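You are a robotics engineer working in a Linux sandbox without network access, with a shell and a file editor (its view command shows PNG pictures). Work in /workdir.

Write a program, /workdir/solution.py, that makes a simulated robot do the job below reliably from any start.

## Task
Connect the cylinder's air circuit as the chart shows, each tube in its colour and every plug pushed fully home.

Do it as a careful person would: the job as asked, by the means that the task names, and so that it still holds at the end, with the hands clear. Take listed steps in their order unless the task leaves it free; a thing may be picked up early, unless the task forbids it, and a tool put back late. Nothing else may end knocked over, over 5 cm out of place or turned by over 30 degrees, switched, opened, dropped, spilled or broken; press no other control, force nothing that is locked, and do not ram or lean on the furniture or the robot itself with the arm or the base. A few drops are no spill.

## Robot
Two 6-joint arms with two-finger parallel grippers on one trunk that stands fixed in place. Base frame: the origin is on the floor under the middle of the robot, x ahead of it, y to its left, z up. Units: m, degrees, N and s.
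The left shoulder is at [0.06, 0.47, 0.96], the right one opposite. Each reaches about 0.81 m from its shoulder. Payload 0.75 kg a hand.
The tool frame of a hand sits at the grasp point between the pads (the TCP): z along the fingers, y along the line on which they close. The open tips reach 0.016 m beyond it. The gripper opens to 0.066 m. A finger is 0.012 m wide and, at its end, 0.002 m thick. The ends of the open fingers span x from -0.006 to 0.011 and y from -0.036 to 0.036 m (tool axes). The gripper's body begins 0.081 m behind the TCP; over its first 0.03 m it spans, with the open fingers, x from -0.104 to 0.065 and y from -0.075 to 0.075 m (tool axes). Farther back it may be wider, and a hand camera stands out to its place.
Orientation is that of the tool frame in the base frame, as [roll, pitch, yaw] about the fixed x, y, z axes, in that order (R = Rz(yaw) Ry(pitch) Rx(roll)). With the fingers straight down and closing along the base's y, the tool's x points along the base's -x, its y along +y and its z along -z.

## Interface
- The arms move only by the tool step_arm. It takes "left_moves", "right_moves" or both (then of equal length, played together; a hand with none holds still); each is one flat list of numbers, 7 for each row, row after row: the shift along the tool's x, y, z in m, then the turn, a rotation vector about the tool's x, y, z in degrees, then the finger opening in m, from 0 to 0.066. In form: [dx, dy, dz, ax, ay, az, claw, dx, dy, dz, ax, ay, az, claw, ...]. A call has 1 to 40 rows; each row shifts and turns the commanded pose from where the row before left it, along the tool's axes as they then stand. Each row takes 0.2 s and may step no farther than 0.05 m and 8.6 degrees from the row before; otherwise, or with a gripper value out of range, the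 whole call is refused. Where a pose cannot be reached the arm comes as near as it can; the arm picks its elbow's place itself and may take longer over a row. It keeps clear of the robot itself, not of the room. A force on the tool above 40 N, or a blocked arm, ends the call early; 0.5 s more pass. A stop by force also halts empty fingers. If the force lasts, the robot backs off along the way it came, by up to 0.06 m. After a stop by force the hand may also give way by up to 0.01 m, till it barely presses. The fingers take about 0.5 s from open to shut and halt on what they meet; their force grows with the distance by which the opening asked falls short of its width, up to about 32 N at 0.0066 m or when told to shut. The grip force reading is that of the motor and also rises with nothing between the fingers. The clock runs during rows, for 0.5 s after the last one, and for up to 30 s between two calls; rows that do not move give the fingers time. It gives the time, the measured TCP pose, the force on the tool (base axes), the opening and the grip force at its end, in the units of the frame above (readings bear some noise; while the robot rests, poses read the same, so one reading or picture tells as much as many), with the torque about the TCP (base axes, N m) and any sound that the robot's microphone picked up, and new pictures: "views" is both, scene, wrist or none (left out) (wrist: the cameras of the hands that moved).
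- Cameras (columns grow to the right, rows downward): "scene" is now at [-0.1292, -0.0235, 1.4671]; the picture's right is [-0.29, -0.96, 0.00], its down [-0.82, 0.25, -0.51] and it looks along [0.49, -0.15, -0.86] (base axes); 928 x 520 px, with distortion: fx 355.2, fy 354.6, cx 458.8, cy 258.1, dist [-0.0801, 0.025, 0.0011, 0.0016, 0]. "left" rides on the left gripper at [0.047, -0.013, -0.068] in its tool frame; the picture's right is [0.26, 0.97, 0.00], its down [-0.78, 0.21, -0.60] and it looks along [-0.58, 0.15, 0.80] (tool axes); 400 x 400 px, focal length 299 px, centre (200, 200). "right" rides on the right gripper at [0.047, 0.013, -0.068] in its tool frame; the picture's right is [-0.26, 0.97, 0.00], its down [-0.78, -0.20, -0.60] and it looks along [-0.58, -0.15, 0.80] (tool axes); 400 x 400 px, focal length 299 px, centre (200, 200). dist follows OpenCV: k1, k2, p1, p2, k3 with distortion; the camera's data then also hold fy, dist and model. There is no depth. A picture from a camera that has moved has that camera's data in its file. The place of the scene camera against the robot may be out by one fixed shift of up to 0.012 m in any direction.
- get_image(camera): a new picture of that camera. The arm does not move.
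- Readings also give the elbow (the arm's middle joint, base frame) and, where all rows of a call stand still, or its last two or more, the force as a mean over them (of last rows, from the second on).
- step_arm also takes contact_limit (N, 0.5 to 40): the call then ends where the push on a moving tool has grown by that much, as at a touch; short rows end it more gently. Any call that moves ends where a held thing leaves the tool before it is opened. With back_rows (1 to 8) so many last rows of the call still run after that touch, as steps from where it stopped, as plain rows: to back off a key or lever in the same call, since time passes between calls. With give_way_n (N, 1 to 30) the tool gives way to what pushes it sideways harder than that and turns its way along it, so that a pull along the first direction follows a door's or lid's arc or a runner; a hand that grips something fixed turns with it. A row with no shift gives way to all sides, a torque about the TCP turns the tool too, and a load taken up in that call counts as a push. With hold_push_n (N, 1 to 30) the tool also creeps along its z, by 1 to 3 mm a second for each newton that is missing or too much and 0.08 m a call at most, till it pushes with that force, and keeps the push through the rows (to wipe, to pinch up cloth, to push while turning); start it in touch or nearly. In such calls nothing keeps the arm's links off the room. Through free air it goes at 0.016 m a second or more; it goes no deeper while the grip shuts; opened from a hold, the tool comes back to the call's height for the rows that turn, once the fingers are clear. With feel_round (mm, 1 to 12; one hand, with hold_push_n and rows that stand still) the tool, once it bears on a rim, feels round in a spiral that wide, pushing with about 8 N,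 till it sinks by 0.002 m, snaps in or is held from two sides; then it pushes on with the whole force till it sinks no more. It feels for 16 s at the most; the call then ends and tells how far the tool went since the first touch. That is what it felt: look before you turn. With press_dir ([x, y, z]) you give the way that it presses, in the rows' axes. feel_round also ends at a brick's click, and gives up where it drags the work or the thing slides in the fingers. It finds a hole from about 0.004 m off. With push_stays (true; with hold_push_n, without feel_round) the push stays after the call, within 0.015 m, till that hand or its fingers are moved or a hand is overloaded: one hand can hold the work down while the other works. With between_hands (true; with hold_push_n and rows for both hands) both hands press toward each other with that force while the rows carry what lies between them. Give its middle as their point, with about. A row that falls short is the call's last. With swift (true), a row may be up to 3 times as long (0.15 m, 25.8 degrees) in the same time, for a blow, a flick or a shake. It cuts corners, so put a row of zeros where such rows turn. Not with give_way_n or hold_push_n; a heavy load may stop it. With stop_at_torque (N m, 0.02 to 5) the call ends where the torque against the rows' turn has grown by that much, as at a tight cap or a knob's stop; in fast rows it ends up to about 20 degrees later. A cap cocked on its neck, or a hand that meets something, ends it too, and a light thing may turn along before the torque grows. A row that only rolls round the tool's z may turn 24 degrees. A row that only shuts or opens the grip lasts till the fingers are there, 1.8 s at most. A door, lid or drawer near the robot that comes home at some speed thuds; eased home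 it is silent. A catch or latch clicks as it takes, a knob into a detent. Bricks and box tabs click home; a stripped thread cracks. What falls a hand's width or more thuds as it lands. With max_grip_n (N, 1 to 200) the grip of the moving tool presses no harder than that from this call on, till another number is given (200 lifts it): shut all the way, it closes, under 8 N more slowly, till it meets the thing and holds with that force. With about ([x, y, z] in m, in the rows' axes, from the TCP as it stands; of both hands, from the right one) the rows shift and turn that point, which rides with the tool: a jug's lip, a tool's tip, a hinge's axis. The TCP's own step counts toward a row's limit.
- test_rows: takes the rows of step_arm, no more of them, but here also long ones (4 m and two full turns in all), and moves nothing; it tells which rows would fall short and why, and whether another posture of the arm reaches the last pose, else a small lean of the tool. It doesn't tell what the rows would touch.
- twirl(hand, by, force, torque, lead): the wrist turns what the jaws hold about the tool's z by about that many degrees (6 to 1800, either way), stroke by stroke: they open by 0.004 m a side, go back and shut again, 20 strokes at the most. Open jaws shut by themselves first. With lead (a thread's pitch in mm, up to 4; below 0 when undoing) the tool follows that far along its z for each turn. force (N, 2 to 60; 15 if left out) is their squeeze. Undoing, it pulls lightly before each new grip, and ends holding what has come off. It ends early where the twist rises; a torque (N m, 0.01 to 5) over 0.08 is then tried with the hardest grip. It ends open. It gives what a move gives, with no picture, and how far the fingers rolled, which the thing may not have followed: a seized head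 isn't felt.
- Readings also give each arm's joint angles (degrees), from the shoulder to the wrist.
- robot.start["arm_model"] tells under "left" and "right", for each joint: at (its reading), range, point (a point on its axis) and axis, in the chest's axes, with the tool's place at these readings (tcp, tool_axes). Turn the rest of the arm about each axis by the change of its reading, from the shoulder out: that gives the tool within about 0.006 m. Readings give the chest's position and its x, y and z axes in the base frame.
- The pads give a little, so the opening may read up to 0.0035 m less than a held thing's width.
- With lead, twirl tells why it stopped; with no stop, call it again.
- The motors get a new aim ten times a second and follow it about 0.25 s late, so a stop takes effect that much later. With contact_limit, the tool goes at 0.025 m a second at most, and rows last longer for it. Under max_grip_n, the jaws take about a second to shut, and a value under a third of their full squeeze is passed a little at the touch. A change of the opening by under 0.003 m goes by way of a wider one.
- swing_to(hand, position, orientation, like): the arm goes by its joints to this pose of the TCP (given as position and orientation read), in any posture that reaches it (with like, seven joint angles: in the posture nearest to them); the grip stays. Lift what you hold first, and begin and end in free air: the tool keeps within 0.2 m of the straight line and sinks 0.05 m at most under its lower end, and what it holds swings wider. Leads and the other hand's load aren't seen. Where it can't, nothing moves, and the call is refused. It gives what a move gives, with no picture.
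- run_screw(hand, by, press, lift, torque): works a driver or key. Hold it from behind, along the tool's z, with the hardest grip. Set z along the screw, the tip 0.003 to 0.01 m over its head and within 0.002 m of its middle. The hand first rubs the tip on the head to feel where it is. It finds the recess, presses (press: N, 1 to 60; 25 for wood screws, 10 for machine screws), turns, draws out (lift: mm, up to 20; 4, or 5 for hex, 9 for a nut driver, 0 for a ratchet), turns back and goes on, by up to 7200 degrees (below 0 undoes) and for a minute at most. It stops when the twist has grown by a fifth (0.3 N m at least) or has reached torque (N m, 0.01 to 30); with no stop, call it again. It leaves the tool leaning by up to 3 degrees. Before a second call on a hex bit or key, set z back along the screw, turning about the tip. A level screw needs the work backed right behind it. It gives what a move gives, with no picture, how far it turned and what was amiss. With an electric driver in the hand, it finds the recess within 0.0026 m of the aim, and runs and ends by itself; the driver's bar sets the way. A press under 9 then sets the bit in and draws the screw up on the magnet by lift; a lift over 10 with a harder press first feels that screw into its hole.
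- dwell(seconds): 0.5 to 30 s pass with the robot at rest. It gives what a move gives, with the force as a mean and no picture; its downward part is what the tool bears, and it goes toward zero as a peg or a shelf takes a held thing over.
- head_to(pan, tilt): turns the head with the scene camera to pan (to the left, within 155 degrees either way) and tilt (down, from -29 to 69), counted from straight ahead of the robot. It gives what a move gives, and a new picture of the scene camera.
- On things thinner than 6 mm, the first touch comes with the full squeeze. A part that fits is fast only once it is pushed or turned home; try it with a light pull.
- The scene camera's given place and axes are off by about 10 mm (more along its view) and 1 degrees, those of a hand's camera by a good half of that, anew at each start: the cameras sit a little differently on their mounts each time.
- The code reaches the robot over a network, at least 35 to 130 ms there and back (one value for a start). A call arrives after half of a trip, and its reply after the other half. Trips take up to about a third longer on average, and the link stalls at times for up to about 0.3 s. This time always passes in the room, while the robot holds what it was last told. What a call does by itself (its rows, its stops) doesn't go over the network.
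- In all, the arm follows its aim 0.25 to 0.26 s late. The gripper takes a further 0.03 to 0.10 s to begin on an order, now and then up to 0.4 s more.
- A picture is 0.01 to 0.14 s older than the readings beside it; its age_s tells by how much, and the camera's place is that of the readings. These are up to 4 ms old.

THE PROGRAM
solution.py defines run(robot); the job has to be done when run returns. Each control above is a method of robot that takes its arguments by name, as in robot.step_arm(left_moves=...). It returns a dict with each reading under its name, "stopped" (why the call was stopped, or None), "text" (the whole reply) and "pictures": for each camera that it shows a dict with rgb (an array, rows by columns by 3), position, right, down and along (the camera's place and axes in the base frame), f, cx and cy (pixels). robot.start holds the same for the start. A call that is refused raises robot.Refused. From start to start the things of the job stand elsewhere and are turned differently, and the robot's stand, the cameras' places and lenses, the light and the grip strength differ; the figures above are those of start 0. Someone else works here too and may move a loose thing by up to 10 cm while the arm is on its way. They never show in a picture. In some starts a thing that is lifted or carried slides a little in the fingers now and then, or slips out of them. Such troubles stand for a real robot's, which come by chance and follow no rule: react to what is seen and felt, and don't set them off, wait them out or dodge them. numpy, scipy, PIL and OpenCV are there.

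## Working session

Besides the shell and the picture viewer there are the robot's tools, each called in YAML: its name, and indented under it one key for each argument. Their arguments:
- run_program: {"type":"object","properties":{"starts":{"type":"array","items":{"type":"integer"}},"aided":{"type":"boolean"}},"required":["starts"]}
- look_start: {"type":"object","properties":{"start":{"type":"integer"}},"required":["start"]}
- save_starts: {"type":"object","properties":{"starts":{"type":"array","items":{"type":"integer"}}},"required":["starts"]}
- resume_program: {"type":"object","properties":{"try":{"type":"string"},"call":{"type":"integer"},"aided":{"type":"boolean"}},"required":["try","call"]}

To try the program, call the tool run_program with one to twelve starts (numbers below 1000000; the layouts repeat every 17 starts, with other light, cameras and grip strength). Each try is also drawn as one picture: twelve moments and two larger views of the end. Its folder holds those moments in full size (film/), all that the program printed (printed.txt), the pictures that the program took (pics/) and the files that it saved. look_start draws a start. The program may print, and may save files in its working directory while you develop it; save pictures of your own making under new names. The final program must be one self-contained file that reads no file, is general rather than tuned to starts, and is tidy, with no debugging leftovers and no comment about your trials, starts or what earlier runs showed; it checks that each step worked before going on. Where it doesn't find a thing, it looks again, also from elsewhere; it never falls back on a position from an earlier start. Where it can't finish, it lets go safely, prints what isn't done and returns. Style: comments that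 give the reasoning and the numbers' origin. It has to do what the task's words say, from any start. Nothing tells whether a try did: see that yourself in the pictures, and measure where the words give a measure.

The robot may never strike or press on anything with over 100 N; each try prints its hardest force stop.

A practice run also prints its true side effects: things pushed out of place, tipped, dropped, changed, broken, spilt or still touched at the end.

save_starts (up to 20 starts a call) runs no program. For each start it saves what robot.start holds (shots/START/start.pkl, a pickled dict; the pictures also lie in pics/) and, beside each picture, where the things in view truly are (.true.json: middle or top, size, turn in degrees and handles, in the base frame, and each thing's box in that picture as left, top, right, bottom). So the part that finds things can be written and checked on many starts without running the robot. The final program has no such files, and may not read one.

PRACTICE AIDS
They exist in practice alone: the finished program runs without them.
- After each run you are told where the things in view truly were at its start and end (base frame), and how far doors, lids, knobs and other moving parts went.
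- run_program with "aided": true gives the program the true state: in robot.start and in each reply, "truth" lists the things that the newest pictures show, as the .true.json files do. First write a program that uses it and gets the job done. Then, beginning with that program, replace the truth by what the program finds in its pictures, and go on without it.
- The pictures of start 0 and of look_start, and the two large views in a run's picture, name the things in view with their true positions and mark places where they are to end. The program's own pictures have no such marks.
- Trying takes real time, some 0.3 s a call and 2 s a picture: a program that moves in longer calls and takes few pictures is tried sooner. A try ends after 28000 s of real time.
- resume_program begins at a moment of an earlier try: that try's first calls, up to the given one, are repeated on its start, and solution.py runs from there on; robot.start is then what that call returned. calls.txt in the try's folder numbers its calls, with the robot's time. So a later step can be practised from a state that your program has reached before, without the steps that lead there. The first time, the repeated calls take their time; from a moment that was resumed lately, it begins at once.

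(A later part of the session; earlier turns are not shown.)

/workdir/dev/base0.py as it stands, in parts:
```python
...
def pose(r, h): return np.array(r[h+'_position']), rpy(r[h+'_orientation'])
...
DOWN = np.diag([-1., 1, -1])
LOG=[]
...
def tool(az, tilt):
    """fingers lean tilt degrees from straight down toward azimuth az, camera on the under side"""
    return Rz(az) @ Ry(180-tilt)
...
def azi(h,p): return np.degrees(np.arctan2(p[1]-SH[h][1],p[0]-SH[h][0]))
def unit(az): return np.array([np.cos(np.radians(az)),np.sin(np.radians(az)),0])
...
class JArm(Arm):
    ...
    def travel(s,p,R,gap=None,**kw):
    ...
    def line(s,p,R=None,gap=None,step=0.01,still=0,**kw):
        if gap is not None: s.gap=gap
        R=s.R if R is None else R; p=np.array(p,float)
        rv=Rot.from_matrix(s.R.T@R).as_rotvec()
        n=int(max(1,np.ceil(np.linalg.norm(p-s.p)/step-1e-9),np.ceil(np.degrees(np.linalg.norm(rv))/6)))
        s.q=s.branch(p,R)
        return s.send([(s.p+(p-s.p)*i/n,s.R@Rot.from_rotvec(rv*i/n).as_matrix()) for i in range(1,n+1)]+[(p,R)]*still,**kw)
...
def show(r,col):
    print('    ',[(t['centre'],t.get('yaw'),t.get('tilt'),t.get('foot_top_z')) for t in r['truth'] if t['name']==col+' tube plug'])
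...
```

View /tmp/m.png

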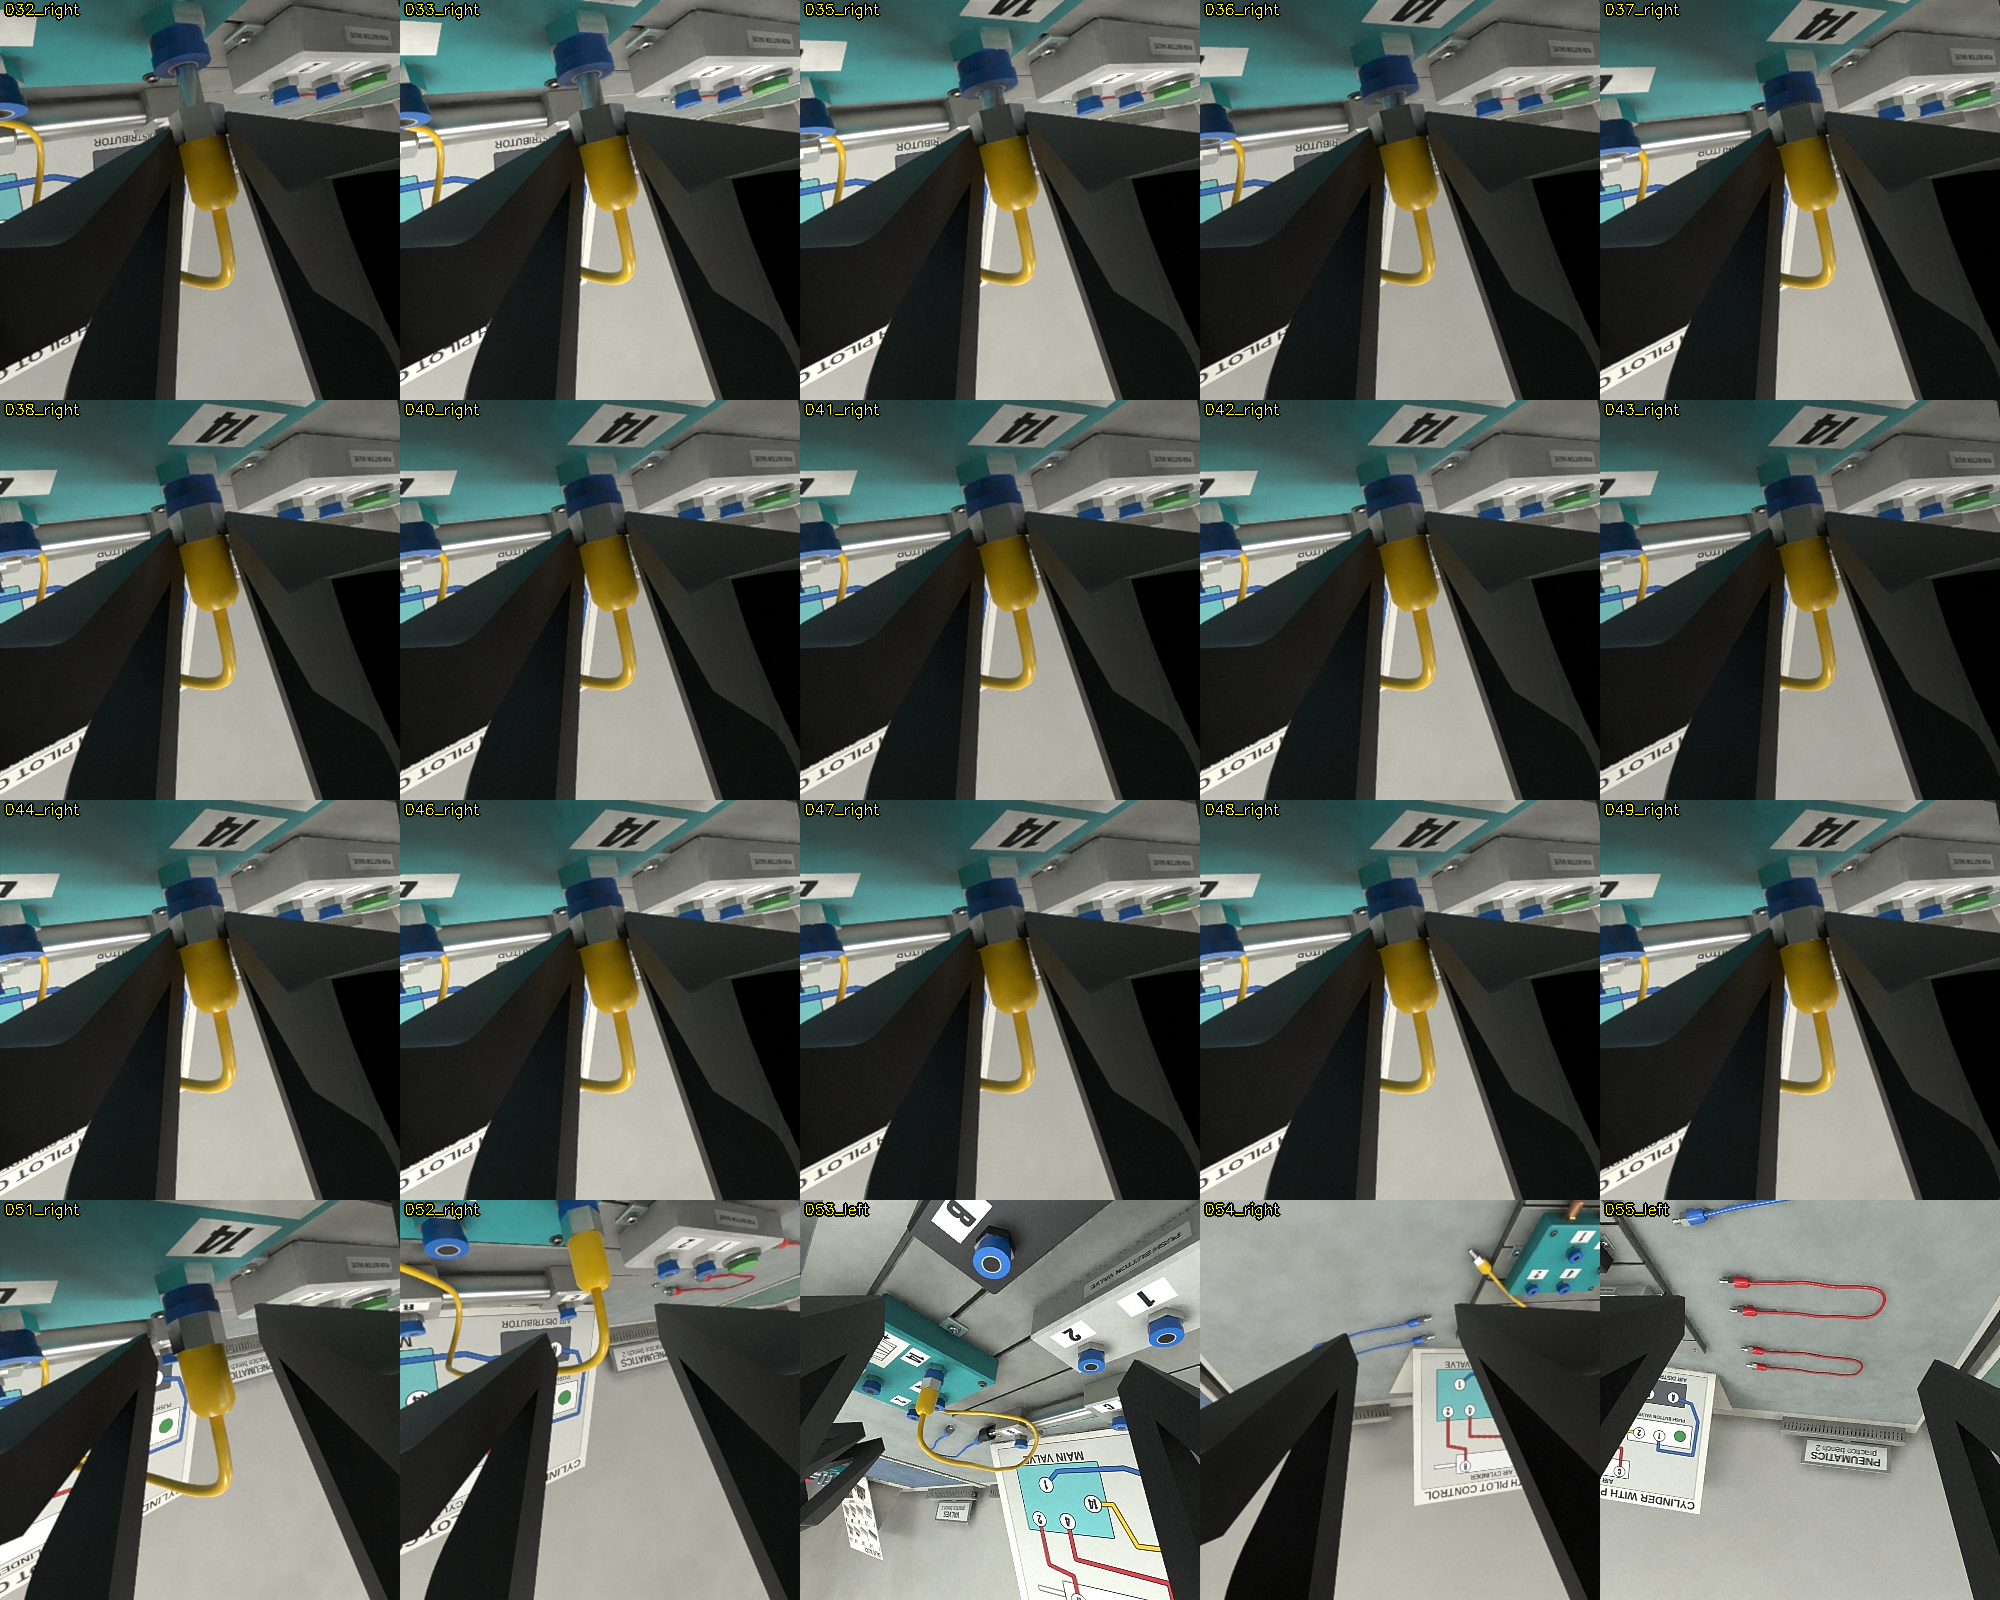

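View /tmp/m2.png

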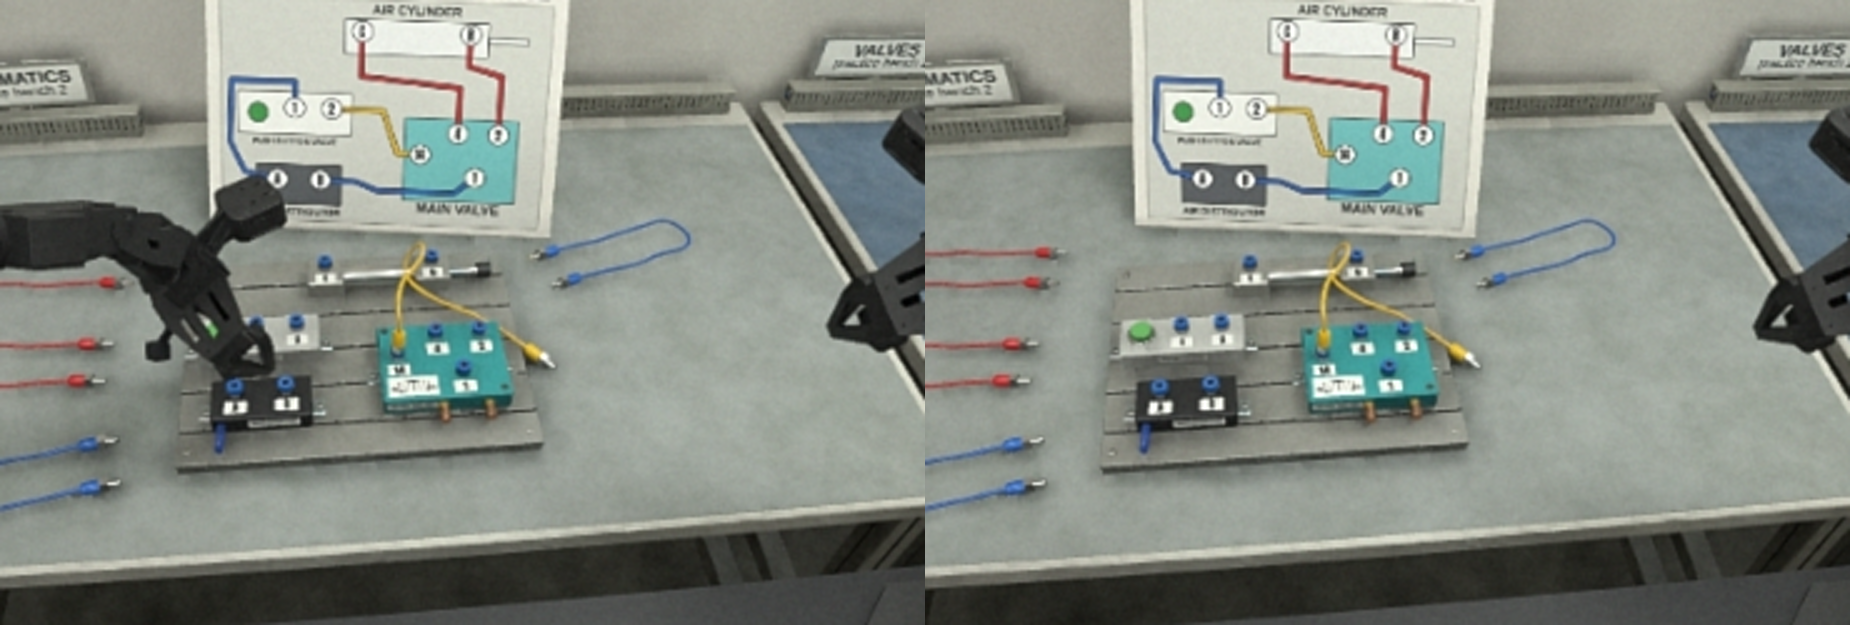

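```bash
cd /workdir; cat dev/base0.py > solution.py; cat >> solution.py <<'EOF'
def pick(A,c,az,col):
    d=unit(az); T=tool(az+180,-32)
    g=np.array([*c,0.746])-0.008*d-T[:,2]*0.009
    A.travel(g+[0,0,0.10],T,gap=0.035)
    r=A.line(g+[0,0,0.015],step=0.02)
    e=g-pose(r,A.h)[0]
    for i in range(8):
        r=A.line(A.p+[e[0]*(i==0),e[1]*(i==0),-0.005],step=0.005)
        if r[A.h+'_force'][2]>4.5: break
    A.line(A.p,gap=0.0,views='wrist')
    return T
def run(robot):
    L, R = JArm(robot,'left'), JArm(robot,'right')
    R.travel([0.3,-0.45,1.05], DOWN)
    r = robot.head_to(pan=10, tilt=45)
    T=pick(L,(0.503,0.252),-94,'red')
    for z in (0.85,0.95,1.03,1.1):
        r=L.travel([0.47,0.27,z],T,views='both'); show(r,'red')
    for i in range(3): r=robot.get_image(camera='scene'); show(r,'red'); robot.dwell(seconds=0.5)
    r=L.travel([0.47,0.27,1.1],tool(-26,58),views='both'); show(r,'red')
    for i in range(3): r=robot.get_image(camera='scene'); show(r,'red'); robot.dwell(seconds=0.5)
    r=L.travel([0.40,0.1,1.12],tool(-47,58),views='both'); show(r,'red')
    for i in range(3): r=robot.get_image(camera='scene'); show(r,'red'); robot.dwell(seconds=0.5)
    R.travel([0.33,-0.12,0.93],tool(55,50),views='wrist')
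    r=L.travel([0.50,0.25,1.1],tool(-26,58),views='both'); show(r,'red')
    R.travel([0.3,-0.45,1.05], DOWN)
    for p in ([0.5,0.25,1.0],[0.52,0.21,0.94],[0.55,0.15,0.9],[0.59,0.07,0.88],[0.615,0.0,0.86]):
        r=L.travel(p,tool(azi('left',p),58),views='both'); show(r,'red')
    pickle.dump(LOG, open('log.pkl','wb'))
EOF
```

```text
(no output)
```

run_program:
  starts: [0]
  aided: true

```text
start 0: the program ran to its end; ended at 68 s after 41 calls; force stops 0; side effects: pn red tube4 a is still touched; picture: runs/006_start0/film.png
truly, at the start (base frame, m): blue air tube middle [0.377, 0.332, 0.743]; blue tube plug middle [0.369, 0.221, 0.746], turned 9.0 degrees; blue tube plug middle [0.421, 0.229, 0.746], turned 9.0 degrees; blue air tube middle [0.67, -0.38, 0.743]; blue tube plug middle [0.611, -0.284, 0.746], turned 18.0 degrees; blue tube plug middle [0.66, -0.268, 0.746], turned 18.0 degrees; yellow air tube middle [0.446, -0.365, 0.743]; yellow tube plug middle [0.44, -0.253, 0.746], turned -10.0 degrees; yellow tube plug middle [0.491, -0.263, 0.746], turned -10.0 degrees; red air tube middle [0.687, 0.343, 0.743]; red tube plug middle [0.65, 0.238, 0.746], turned -6.0 degrees; red tube plug middle [0.701, 0.232, 0.746], turned -6.0 degrees; red air tube middle [0.535, 0.359, 0.743]; red tube plug middle [0.503, 0.252, 0.746], turned -4.0 degrees; red tube plug middle [0.555, 0.249, 0.746], turned -4.0 degrees; hand wheel middle [0.46, 0.885, 0.747], turned -90.0 degrees
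truly, at the end (base frame, m): blue air tube middle [0.377, 0.332, 0.743]; blue tube plug middle [0.369, 0.221, 0.746], turned 9.0 degrees; blue tube plug middle [0.421, 0.229, 0.746], turned 9.0 degrees; blue air tube middle [0.67, -0.38, 0.743]; blue tube plug middle [0.611, -0.284, 0.746], turned 18.0 degrees; blue tube plug middle [0.66, -0.268, 0.746], turned 18.0 degrees; yellow air tube middle [0.446, -0.365, 0.743]; yellow tube plug middle [0.44, -0.253, 0.746], turned -10.0 degrees; yellow tube plug middle [0.491, -0.263, 0.746], turned -10.0 degrees; red tube plug middle [0.65, 0.238, 0.746], turned -6.0 degrees; red air tube middle [0.606, 0.124, 0.789]; red tube plug middle [0.626, 0.009, 0.831], turned 171.0 degrees; red tube plug middle [0.584, 0.303, 0.747], turned -175.0 degrees; circuit chart middle [0.814, -0.087, 0.873], turned -98.0 degrees
.8 -2.9  1.4] dq [ 0.1 -0.9  0.8  1.9  0.3 -2.1] F [-2.9, -2.1, 0.4] gap 0.0659  t 50.8 real 4.4 [ 51.   1. 131. -60.  -4.  57.]
 l cmd [0.5  0.25 1.1 ] err [  0.1  -1.6 -10.1] dq [ 0.4  0.9  0.2 -1.7  0.1  0.8] F [2.0, -1.3, 0.4] gap 0.0135  t 53.2 real 3.6 [ 27.  -6. 107.  -2.  21.   2.]
     [([0.65, 0.238, 0.746], -6.0, 90, [0.737, 0.756]), ([0.701, 0.232, 0.746], -6.0, 90, [0.737, 0.756]), ([0.508, 0.25, 1.072], -175.0, 4, [1.052, 1.092]), ([0.519, 0.211, 0.759], 70.0, 19, [0.738, 0.78])]
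 r cmd [ 0.3  -0.45  1.05] err [-2.6  0.6 -1.7] dq [-0.4 -0.9  1.   0.7 -0.8 -0.8] F [-2.8, 0.4, -3.2] gap 0.0659  t 60.6 real 4.7 [  5. -22. 114.   0.  88.   5.]
 l cmd [0.5  0.25 1.  ] err [0.  2.6 0.1] dq [-0.2 -0.1 -0.1 -6.4  0.6  5.6] F [-0.7, 0.1, 1.5] gap 0.0135  t 62.0 real 2.7 [ 27.   1. 120.  -0.   1.   0.]
     [([0.65, 0.238, 0.746], -6.0, 90, [0.737, 0.756]), ([0.701, 0.232, 0.746], -6.0, 90, [0.737, 0.756]), ([0.508, 0.254, 0.982], -175.0, 4, [0.962, 1.002]), ([0.575, 0.295, 0.753], 50.0, 56, [0.734, 0.771])]
 l cmd [0.52 0.21 0.94] err [-2.6  5.1 -6.7] dq [-0.1  0.1  0.7  5.3  0.3 -6.1] F [-2.9, 0.8, 0.6] gap 0.0135  t 63.5 real 2.7 [ 29.  14. 116.  -0.  -8.   0.]
     [([0.65, 0.238, 0.746], -6.0, 90, [0.737, 0.756]), ([0.701, 0.232, 0.746], -6.0, 90, [0.737, 0.756]), ([0.527, 0.22, 0.916], -177.0, 4, [0.896, 0.936]), ([0.571, 0.296, 0.749], 43.0, 71, [0.735, 0.762])]
 l cmd [0.55 0.15 0.9 ] err [-0.8  5.2 -8.1] dq [-0.2  0.4  0.3  3.5  0.4 -4.3] F [-3.6, 2.1, 0.3] gap 0.0135  t 65.0 real 2.7 [ 33.  27. 104.   0.  -9.   0.]
     [([0.65, 0.238, 0.746], -6.0, 90, [0.737, 0.756]), ([0.701, 0.232, 0.746], -6.0, 90, [0.737, 0.756]), ([0.56, 0.16, 0.875], 179.0, 4, [0.855, 0.895]), ([0.58, 0.299, 0.747], -166.0, 90, [0.737, 0.756])]
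 l cmd [0.59 0.07 0.88] err [-1.1  6.9 -7.8] dq [ -0.4   0.1   1.1   9.6  -0.1 -10.9] F [-4.7, 2.0, 0.9] gap 0.0135  t 66.4 real 2.5 [37. 41. 82.  0. -1. -0.]
     [([0.65, 0.238, 0.746], -6.0, 90, [0.737, 0.756]), ([0.701, 0.232, 0.746], -6.0, 90, [0.737, 0.756]), ([0.599, 0.08, 0.856], 174.0, 4, [0.836, 0.876]), ([0.583, 0.303, 0.747], -167.0, 90, [0.74, 0.753])]
 l cmd [0.615 0.    0.86 ] err [  0.2   7.  -11.8] dq [-0.4  0.4  0.9 -2.3 -0.   1.2] F [-5.2, 3.8, 0.8] gap 0.0135  t 68.0 real 2.7 [40. 55. 57.  0.  9. -0.]
     [([0.65, 0.238, 0.746], -6.0, 90, [0.737, 0.756]), ([0.701, 0.232, 0.746], -6.0, 90, [0.737, 0.756]), ([0.626, 0.01, 0.831], 171.0, 4, [0.811, 0.851]), ([0.584, 0.303, 0.747], -176.0, 92, [0.739, 0.756])]
```

```bash
cd /workdir; ls; ls dev runs; cat dev/base0.py; cat runs/006_start0/printed.txt
```

```text
dev
pics
runs
shots
solution.py
start0
dev:
ba0.py
ba1.py
base0.py
mont.py

runs:
002_start0
003_start0
004_start0
005_start0
006_start0
import numpy as np, cv2, pickle, time, os
from scipy.spatial.transform import Rotation as Rot
def rpy(o): return Rot.from_euler('xyz', o, degrees=True).as_matrix()
def pose(r, h): return np.array(r[h+'_position']), rpy(r[h+'_orientation'])
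def rows_to(p, R, p1, R1, gap, step=0.03, turn=6.0):
    rv = Rot.from_matrix(R.T @ R1).as_rotvec()
    n = int(max(1, np.ceil(np.linalg.norm(p1-p)/step), np.ceil(np.degrees(np.linalg.norm(rv))/turn)))
    out = []
    for i in range(n):
        Ri = R @ Rot.from_rotvec(rv*i/n).as_matrix()
        out.append([*(Ri.T @ (p1-p)/n), *np.degrees(rv/n), gap])
    return out
def Rz(a): return Rot.from_euler('z', a, degrees=True).as_matrix()
def Ry(a): return Rot.from_euler('y', a, degrees=True).as_matrix()
def Rx(a): return Rot.from_euler('x', a, degrees=True).as_matrix()
DOWN = np.diag([-1., 1, -1])
LOG=[]
class Arm:
    def __init__(s, robot, h):
        s.robot, s.h = robot, h
        s.p, s.R = pose(robot.start, h); s.gap = 0.066
    def go(s, p, R, gap=None, views=None, step=0.03, turn=6.0, tag='', **kw):
        if gap is not None: s.gap = gap
        p = np.array(p, float)
        rows = rows_to(s.p, s.R, p, R, s.gap, step, turn)
        while rows:
            part, rows = rows[:40], rows[40:]
            a = {s.h+'_moves': [float(x) for r in part for x in r]}
            if views and not rows: a['views'] = views
            t=time.time()
            r = s.robot.step_arm(**a, **kw)
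        s.p, s.R = p, R
        mp, mR = pose(r, s.h)
        print(tag, s.h, 'cmd', p.round(4), 'err mm', ((mp-p)*1000).round(1), 'rot', np.degrees(Rot.from_matrix(mR@R.T).as_rotvec()).round(1), 'F', r[s.h+'_force'], 'gap', r[s.h+'_finger_gap'], r['stopped'], 't', r['t'], 'real %.1f'%(time.time()-t), r[s.h+'_joint angles'])
        LOG.append((tag,p,R,r))
        return r
L1, A1, L2, L3 = 0.3059, np.degrees(np.arctan2(0.06,0.3)), 0.300, 0.1997
def fk(h, q):
    s = 1 if h=='right' else -1
    S = np.array([0.06,-0.47*s,0.96])
    R = Rz(s*q[0])
    E = S + R @ Ry(q[1]+A1) @ [0,0,L1]
    R = R @ Ry(q[1]+q[3])
    W = E + R @ [0,0,L2]
    R = R @ Rz(s*q[4]) @ Ry(q[5]) @ Rz(s*q[6])
    return W + R @ [0,0,L3], R, E, W
def ik(h, p, R, flip=False):
    s = 1 if h=='right' else -1
    S = np.array([0.06,-0.47*s,0.96])
    w = p - R[:,2]*L3 - S
    az = np.degrees(np.arctan2(w[1], w[0])); d = np.linalg.norm(w)
    if d >= L1+L2: return None
    e = np.degrees(np.arccos((d*d-L1*L1-L2*L2)/(2*L1*L2)))
    a = np.degrees(np.arctan2(np.hypot(w[0],w[1]), w[2]) - np.arccos((d*d+L1*L1-L2*L2)/(2*d*L1)))
    q2, q4 = a-A1, e+A1
    M = (Rz(az) @ Ry(q2+q4)).T @ R
    q5, q6, q7 = Rot.from_matrix(M).as_euler('ZYZ', degrees=True)
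    if flip: q5, q6, q7 = (q5+360)%360-180, -q6, (q7+360)%360-180
    return np.array([s*az, q2, 0, q4, s*q5, q6, s*q7])
def tool(az, tilt):
    """fingers lean tilt degrees from straight down toward azimuth az, camera on the under side"""
    return Rz(az) @ Ry(180-tilt)
SH={'left':np.array([0.06,0.47,0.96]),'right':np.array([0.06,-0.47,0.96])}
def azi(h,p): return np.degrees(np.arctan2(p[1]-SH[h][1],p[0]-SH[h][0]))
def unit(az): return np.array([np.cos(np.radians(az)),np.sin(np.radians(az)),0])
def place(h,p,q):
    q=q.copy()
    for _ in range(20):
        P=fk(h,q)[0]
        if np.linalg.norm(p-P)<1e-6: break
        J=np.array([(fk(h,q+0.01*np.eye(7)[j])[0]-P)/0.01 for j in (0,1,3)]).T
        q[[0,1,3]]+=np.clip(np.linalg.solve(J,p-P),-10,10)
    return q
def chain(poses,gap):
    out=[]
    for (p,R),(p1,R1) in zip(poses,poses[1:]):
        out.append([*(R.T@(p1-p)),*np.degrees(Rot.from_matrix(R.T@R1).as_rotvec()),gap])
    return out
class JArm(Arm):
    def __init__(s,robot,h):
        Arm.__init__(s,robot,h); s.q=ik(h,s.p,s.R); s.r=robot.start
    def send(s,poses,tag='',views=None,quiet=False,**kw):
        rows=chain([(s.p,s.R)]+poses,s.gap); t=time.time()
        while rows:
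            part, rows = rows[:40], rows[40:]
            a = {s.h+'_moves': [float(x) for r in part for x in r]}
            if views and not rows: a['views'] = views
            r = s.robot.step_arm(**a, **kw)
        s.p,s.R=poses[-1]; s.r=r
        mp,mR=pose(r,s.h)
        if not quiet: print(tag,s.h[0],'cmd',s.p.round(4),'err',((mp-s.p)*1000).round(1),'dq',(np.array(r[s.h+'_joint angles'])-s.q).round(1)[[0,1,3,4,5,6]],'F',r[s.h+'_force'],'gap',r[s.h+'_finger_gap'],r['stopped'] or '','t',r['t'],'real %.1f'%(time.time()-t),s.q.round(0)[[0,1,3,4,5,6]])
        LOG.append((tag,s.h,s.q.copy(),s.p,s.R,{k:v for k,v in r.items()}))
        return r
    def branch(s,p,R):
        c=[ik(s.h,p,R,f) for f in (0,1)]
        c=[q for q in c if abs(q[4])<170 and abs(q[6])<172 and -100<q[5]<122]
        return min(c,key=lambda q:np.abs(q-s.q).sum()+abs(q[4]))
    def travel(s,p,R,gap=None,**kw):
        if gap is not None: s.gap=gap
        p=np.array(p,float); q1=s.branch(p,R); q=s.q.copy(); q0=q.copy()
        n=int(max(1,np.ceil(np.linalg.norm(p-s.p)/0.025),np.ceil(np.abs(q1-q0)[4:].sum()/6)))
        poses=[]
        for i in range(1,n+1):
            q[4:]=q0[4:]+(q1-q0)[4:]*i/n
            q=place(s.h,s.p+(p-s.p)*i/n,q); poses.append(fk(s.h,q)[:2])
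        s.q=q
        return s.send(poses,**kw)
    def line(s,p,R=None,gap=None,step=0.01,still=0,**kw):
        if gap is not None: s.gap=gap
        R=s.R if R is None else R; p=np.array(p,float)
        rv=Rot.from_matrix(s.R.T@R).as_rotvec()
        n=int(max(1,np.ceil(np.linalg.norm(p-s.p)/step-1e-9),np.ceil(np.degrees(np.linalg.norm(rv))/6)))
        s.q=s.branch(p,R)
        return s.send([(s.p+(p-s.p)*i/n,s.R@Rot.from_rotvec(rv*i/n).as_matrix()) for i in range(1,n+1)]+[(p,R)]*still,**kw)
def near(r,name,p):
    c=[t for t in r['truth'] if t['name']==name]
    return min(c,key=lambda t:np.linalg.norm(np.array(t['centre'])-p)) if c else None
def show(r,col):
    print('    ',[(t['centre'],t.get('yaw'),t.get('tilt'),t.get('foot_top_z')) for t in r['truth'] if t['name']==col+' tube plug'])
JI=[0,1,3,4,5,6]
def jac(h,q):
    P,R=fk(h,q)[:2]; J=[]
    for j in JI:
        P1,R1=fk(h,q+1e-3*np.eye(7)[j])[:2]
        J.append(np.r_[P1-P,Rot.from_matrix(R1@R.T).as_rotvec()]/np.radians(1e-3))
    return np.array(J).T
def restore(robot,run):
    A={}
    for h in ('left','right'):
        a=JArm.__new__(JArm); a.robot=robot; a.h=h; a.r=robot.start; a.gap=0.066; A[h]=a
        a.p,a.R=pose(robot.start,h); a.q=np.array(robot.start[h+'_joint angles'])
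    for tag,h,q,p,R,r in pickle.load(open(f'/workdir/runs/{run}/log.pkl','rb')):
        if r['t']<=robot.start['t']+0.05: A[h].q,A[h].p,A[h].R=q,p,R
    return A['left'],A['right']
KJ=np.array([290,230,200,40,140,40.])
def said(r): return [l for l in r['text'].split('\n') if not l.startswith(('left','right','chest','head','t:'))]
 r cmd [ 0.3  -0.45  1.05] err [ 1.7  1.4 -0.3] dq [-0.4  0.6 -0.4  0.8  0.1 -0.9] F [2.7, 0.4, 1.9] gap 0.0659  t 3.2 real 1.1 [  5. -22. 114.   0.  88.   5.]
 l cmd [0.5039 0.2647 0.8536] err [-4.   4.3 -4.1] dq [-0.1 -0.1  0.8 -1.1 -0.3  0.1] F [-3.9, 0.8, 0.3] gap 0.0351  t 11.2 real 2.3 [12. 32. 91. 38. 59. 78.]
 l cmd [0.5039 0.2647 0.7686] err [ 0.6  4.6 -0.6] dq [-0.2 -0.1 -0.  -1.4 -0.2  0.3] F [1.3, -0.9, 1.0] gap 0.0351  t 12.8 real 1.0 [12. 42. 92. 43. 50. 69.]
 l cmd [0.5033 0.2602 0.7636] err [ 0.   7.  -2.2] dq [-0.4  0.   0.2 -1.4 -0.2  0.4] F [-2.3, 0.5, 1.4] gap 0.0351  t 13.7 real 0.4 [13. 42. 92. 43. 50. 69.]
 l cmd [0.5033 0.2602 0.7586] err [-1.1  6.9 -2.7] dq [-0.4  0.1  0.2 -1.5 -0.1  0.5] F [-3.2, 0.2, 1.2] gap 0.0351  t 14.5 real 0.3 [13. 43. 91. 44. 49. 69.]
 l cmd [0.5033 0.2602 0.7536] err [-1.5  6.7 -1.5] dq [-0.4 -0.1  0.3 -1.6  0.   0.7] F [-5.0, 3.2, 3.8] gap 0.0348  t 15.3 real 0.3 [13. 44. 91. 44. 49. 68.]
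 l cmd [0.5033 0.2602 0.7486] err [-0.4  6.7  3.2] dq [-0.4 -0.7  0.3 -1.6  0.4  0.8] F [-8.9, 7.0, 12.0] gap 0.0338  t 16.1 real 0.3 [13. 44. 91. 44. 48. 68.]
 l cmd [0.5033 0.2602 0.7486] err [2.5 6.1 2.9] dq [-0.5 -0.4 -0.2 -1.3  0.2  0.6] F [-2.9, 3.1, 8.6] gap 0.0135  t 17.0 real 0.9 [13. 44. 91. 44. 48. 68.]
 l cmd [0.47 0.27 0.85] err [ -1.2   3.9 -14. ] dq [-0.1  2.  -0.7 -1.3  0.1  0.8] F [3.6, -0.6, -2.2] gap 0.0135  t 18.7 real 3.1 [ 13.  27. 100.  40.  55.  75.]
     [([0.65, 0.238, 0.746], -6.0, 90, [0.737, 0.756]), ([0.701, 0.232, 0.746], -6.0, 90, [0.737, 0.756]), ([0.471, 0.259, 0.832], 1.0, 91, [0.822, 0.842]), ([0.555, 0.248, 0.747], 5.0, 91, [0.737, 0.757])]
 l cmd [0.47 0.27 0.95] err [ -2.5   1.9 -19.3] dq [ 0.2  1.9  0.5 -0.8 -0.5  0.4] F [0.6, 0.3, -2.4] gap 0.0135  t 20.4 real 2.9 [13. 18. 93. 35. 68. 86.]
     [([0.65, 0.238, 0.746], -6.0, 90, [0.737, 0.756]), ([0.701, 0.232, 0.746], -6.0, 90, [0.737, 0.756]), ([0.469, 0.256, 0.927], 1.0, 91, [0.917, 0.937]), ([0.562, 0.245, 0.747], 25.0, 90, [0.74, 0.753])]
 l cmd [0.47 0.27 1.03] err [  2.3   0.4 -19.4] dq [ 0.3  2.3  0.  -0.8 -0.3  0.4] F [0.0, -0.6, -2.1] gap 0.0135  t 21.8 real 2.6 [13. 14. 83. 32. 79. 94.]
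     [([0.65, 0.238, 0.746], -6.0, 90, [0.737, 0.756]), ([0.701, 0.232, 0.746], -6.0, 90, [0.737, 0.756]), ([0.473, 0.255, 1.007], 1.0, 91, [0.997, 1.017]), ([0.564, 0.242, 0.749], 35.0, 70, [0.734, 0.764])]
 l cmd [0.47 0.27 1.1 ] err [  2.1  -0.1 -17.7] dq [ 0.3  1.5  0.8 -0.9 -0.3  0.1] F [-0.8, 0.2, -1.2] gap 0.0135  t 23.2 real 2.7 [ 13.  14.  70.  32.  91. 101.]
     [([0.65, 0.238, 0.746], -6.0, 90, [0.737, 0.756]), ([0.701, 0.232, 0.746], -6.0, 90, [0.737, 0.756]), ([0.472, 0.254, 1.079], 1.0, 92, [1.068, 1.089]), ([0.522, 0.297, 0.757], 81.0, 38, [0.735, 0.778])]
     [([0.65, 0.238, 0.746], -6.0, 90, [0.737, 0.756]), ([0.701, 0.232, 0.746], -6.0, 90, [0.737, 0.756]), ([0.472, 0.254, 1.079], 1.0, 92, [1.069, 1.089]), ([0.512, 0.312, 0.757], 81.0, 34, [0.736, 0.779])]
     [([0.65, 0.238, 0.746], -6.0, 90, [0.737, 0.756]), ([0.701, 0.232, 0.746], -6.0, 90, [0.737, 0.756]), ([0.472, 0.254, 1.08], 1.0, 92, [1.07, 1.09]), ([0.51, 0.314, 0.758], 82.0, 29, [0.736, 0.78])]
     [([0.65, 0.238, 0.746], -6.0, 90, [0.737, 0.756]), ([0.701, 0.232, 0.746], -6.0, 90, [0.737, 0.756]), ([0.472, 0.254, 1.08], 1.0, 92, [1.07, 1.091]), ([0.51, 0.314, 0.758], 82.0, 29, [0.736, 0.78])]
 l cmd [0.47 0.27 1.1 ] err [  3.3  -2.6 -13. ] dq [ 0.5  1.8 -0.4 -2.3  0.5  1.7] F [3.5, -2.4, 0.0] gap 0.0135  t 34.2 real 8.0 [ 26. -13. 114.  -0.  20.   0.]
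     [([0.65, 0.238, 0.746], -6.0, 90, [0.737, 0.756]), ([0.701, 0.232, 0.746], -6.0, 90, [0.737, 0.756]), ([0.481, 0.269, 1.069], -175.0, 5, [1.049, 1.089]), ([0.518, 0.307, 0.76], 88.0, 4, [0.74, 0.78])]
     [([0.65, 0.238, 0.746], -6.0, 90, [0.737, 0.756]), ([0.701, 0.232, 0.746], -6.0, 90, [0.737, 0.756]), ([0.481, 0.269, 1.069], -175.0, 5, [1.049, 1.089]), ([0.518, 0.307, 0.76], 88.0, 4, [0.74, 0.779])]
     [([0.65, 0.238, 0.746], -6.0, 90, [0.737, 0.756]), ([0.701, 0.232, 0.746], -6.0, 90, [0.737, 0.756]), ([0.481, 0.269, 1.069], -175.0, 5, [1.049, 1.089]), ([0.518, 0.307, 0.76], 87.0, 4, [0.74, 0.78])]
     [([0.65, 0.238, 0.746], -6.0, 90, [0.737, 0.756]), ([0.701, 0.232, 0.746], -6.0, 90, [0.737, 0.756]), ([0.481, 0.269, 1.069], -175.0, 5, [1.049, 1.089]), ([0.519, 0.306, 0.76], 87.0, 6, [0.739, 0.78])]
 l cmd [0.4  0.1  1.12] err [-0.6  2.7 -7.8] dq [ 0.2  0.1  0.8 -1.6  0.2  0.9] F [-0.9, 2.2, -1.4] gap 0.0135  t 39.9 real 3.1 [ 48.  -5. 102.  -1.  25.   2.]
     [([0.65, 0.238, 0.746], -6.0, 90, [0.737, 0.756]), ([0.701, 0.232, 0.746], -6.0, 90, [0.737, 0.756]), ([0.407, 0.102, 1.094], 164.0, 4, [1.074, 1.115]), ([0.46, 0.148, 0.78], 70.0, 8, [0.76, 0.801])]
     [([0.65, 0.238, 0.746], -6.0, 90, [0.737, 0.756]), ([0.701, 0.232, 0.746], -6.0, 90, [0.737, 0.756]), ([0.406, 0.101, 1.094], 164.0, 4, [1.074, 1.115]), ([0.459, 0.145, 0.78], 68.0, 6, [0.76, 0.801])]
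     [([0.65, 0.238, 0.746], -6.0, 90, [0.737, 0.756]), ([0.701, 0.232, 0.746], -6.0, 90, [0.737, 0.756]), ([0.406, 0.101, 1.095], 164.0, 4, [1.075, 1.115]), ([0.457, 0.122, 0.778], 61.0, 3, [0.758, 0.798])]
     [([0.65, 0.238, 0.746], -6.0, 90, [0.737, 0.756]), ([0.701, 0.232, 0.746], -6.0, 90, [0.737, 0.756]), ([0.406, 0.101, 1.095], 164.0, 4, [1.075, 1.115]), ([0.458, 0.122, 0.778], 61.0, 3, [0.758, 0.798])]
 r cmd [ 0.33 -0.12  0.93] err [-2.8 -2.9  1.4] dq [ 0.1 -0.9  0.8  1.9  0.3 -2.1] F [-2.9, -2.1, 0.4] gap 0.0659  t 50.8 real 4.4 [ 51.   1. 131. -60.  -4.  57.]
 l cmd [0.5  0.25 1.1 ] err [  0.1  -1.6 -10.1] dq [ 0.4  0.9  0.2 -1.7  0.1  0.8] F [2.0, -1.3, 0.4] gap 0.0135  t 53.2 real 3.6 [ 27.  -6. 107.  -2.  21.   2.]
     [([0.65, 0.238, 0.746], -6.0, 90, [0.737, 0.756]), ([0.701, 0.232, 0.746], -6.0, 90, [0.737, 0.756]), ([0.508, 0.25, 1.072], -175.0, 4, [1.052, 1.092]), ([0.519, 0.211, 0.759], 70.0, 19, [0.738, 0.78])]
 r cmd [ 0.3  -0.45  1.05] err [-2.6  0.6 -1.7] dq [-0.4 -0.9  1.   0.7 -0.8 -0.8] F [-2.8, 0.4, -3.2] gap 0.0659  t 60.6 real 4.7 [  5. -22. 114.   0.  88.   5.]
 l cmd [0.5  0.25 1.  ] err [0.  2.6 0.1] dq [-0.2 -0.1 -0.1 -6.4  0.6  5.6] F [-0.7, 0.1, 1.5] gap 0.0135  t 62.0 real 2.7 [ 27.   1. 120.  -0.   1.   0.]
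     [([0.65, 0.238, 0.746], -6.0, 90, [0.737, 0.756]), ([0.701, 0.232, 0.746], -6.0, 90, [0.737, 0.756]), ([0.508, 0.254, 0.982], -175.0, 4, [0.962, 1.002]), ([0.575, 0.295, 0.753], 50.0, 56, [0.734, 0.771])]
 l cmd [0.52 0.21 0.94] err [-2.6  5.1 -6.7] dq [-0.1  0.1  0.7  5.3  0.3 -6.1] F [-2.9, 0.8, 0.6] gap 0.0135  t 63.5 real 2.7 [ 29.  14. 116.  -0.  -8.   0.]
     [([0.65, 0.238, 0.746], -6.0, 90, [0.737, 0.756]), ([0.701, 0.232, 0.746], -6.0, 90, [0.737, 0.756]), ([0.527, 0.22, 0.916], -177.0, 4, [0.896, 0.936]), ([0.571, 0.296, 0.749], 43.0, 71, [0.735, 0.762])]
 l cmd [0.55 0.15 0.9 ] err [-0.8  5.2 -8.1] dq [-0.2  0.4  0.3  3.5  0.4 -4.3] F [-3.6, 2.1, 0.3] gap 0.0135  t 65.0 real 2.7 [ 33.  27. 104.   0.  -9.   0.]
     [([0.65, 0.238, 0.746], -6.0, 90, [0.737, 0.756]), ([0.701, 0.232, 0.746], -6.0, 90, [0.737, 0.756]), ([0.56, 0.16, 0.875], 179.0, 4, [0.855, 0.895]), ([0.58, 0.299, 0.747], -166.0, 90, [0.737, 0.756])]
 l cmd [0.59 0.07 0.88] err [-1.1  6.9 -7.8] dq [ -0.4   0.1   1.1   9.6  -0.1 -10.9] F [-4.7, 2.0, 0.9] gap 0.0135  t 66.4 real 2.5 [37. 41. 82.  0. -1. -0.]
     [([0.65, 0.238, 0.746], -6.0, 90, [0.737, 0.756]), ([0.701, 0.232, 0.746], -6.0, 90, [0.737, 0.756]), ([0.599, 0.08, 0.856], 174.0, 4, [0.836, 0.876]), ([0.583, 0.303, 0.747], -167.0, 90, [0.74, 0.753])]
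 l cmd [0.615 0.    0.86 ] err [  0.2   7.  -11.8] dq [-0.4  0.4  0.9 -2.3 -0.   1.2] F [-5.2, 3.8, 0.8] gap 0.0135  t 68.0 real 2.7 [40. 55. 57.  0.  9. -0.]
     [([0.65, 0.238, 0.746], -6.0, 90, [0.737, 0.756]), ([0.701, 0.232, 0.746], -6.0, 90, [0.737, 0.756]), ([0.626, 0.01, 0.831], 171.0, 4, [0.811, 0.851]), ([0.584, 0.303, 0.747], -176.0, 92, [0.739, 0.756])]
```

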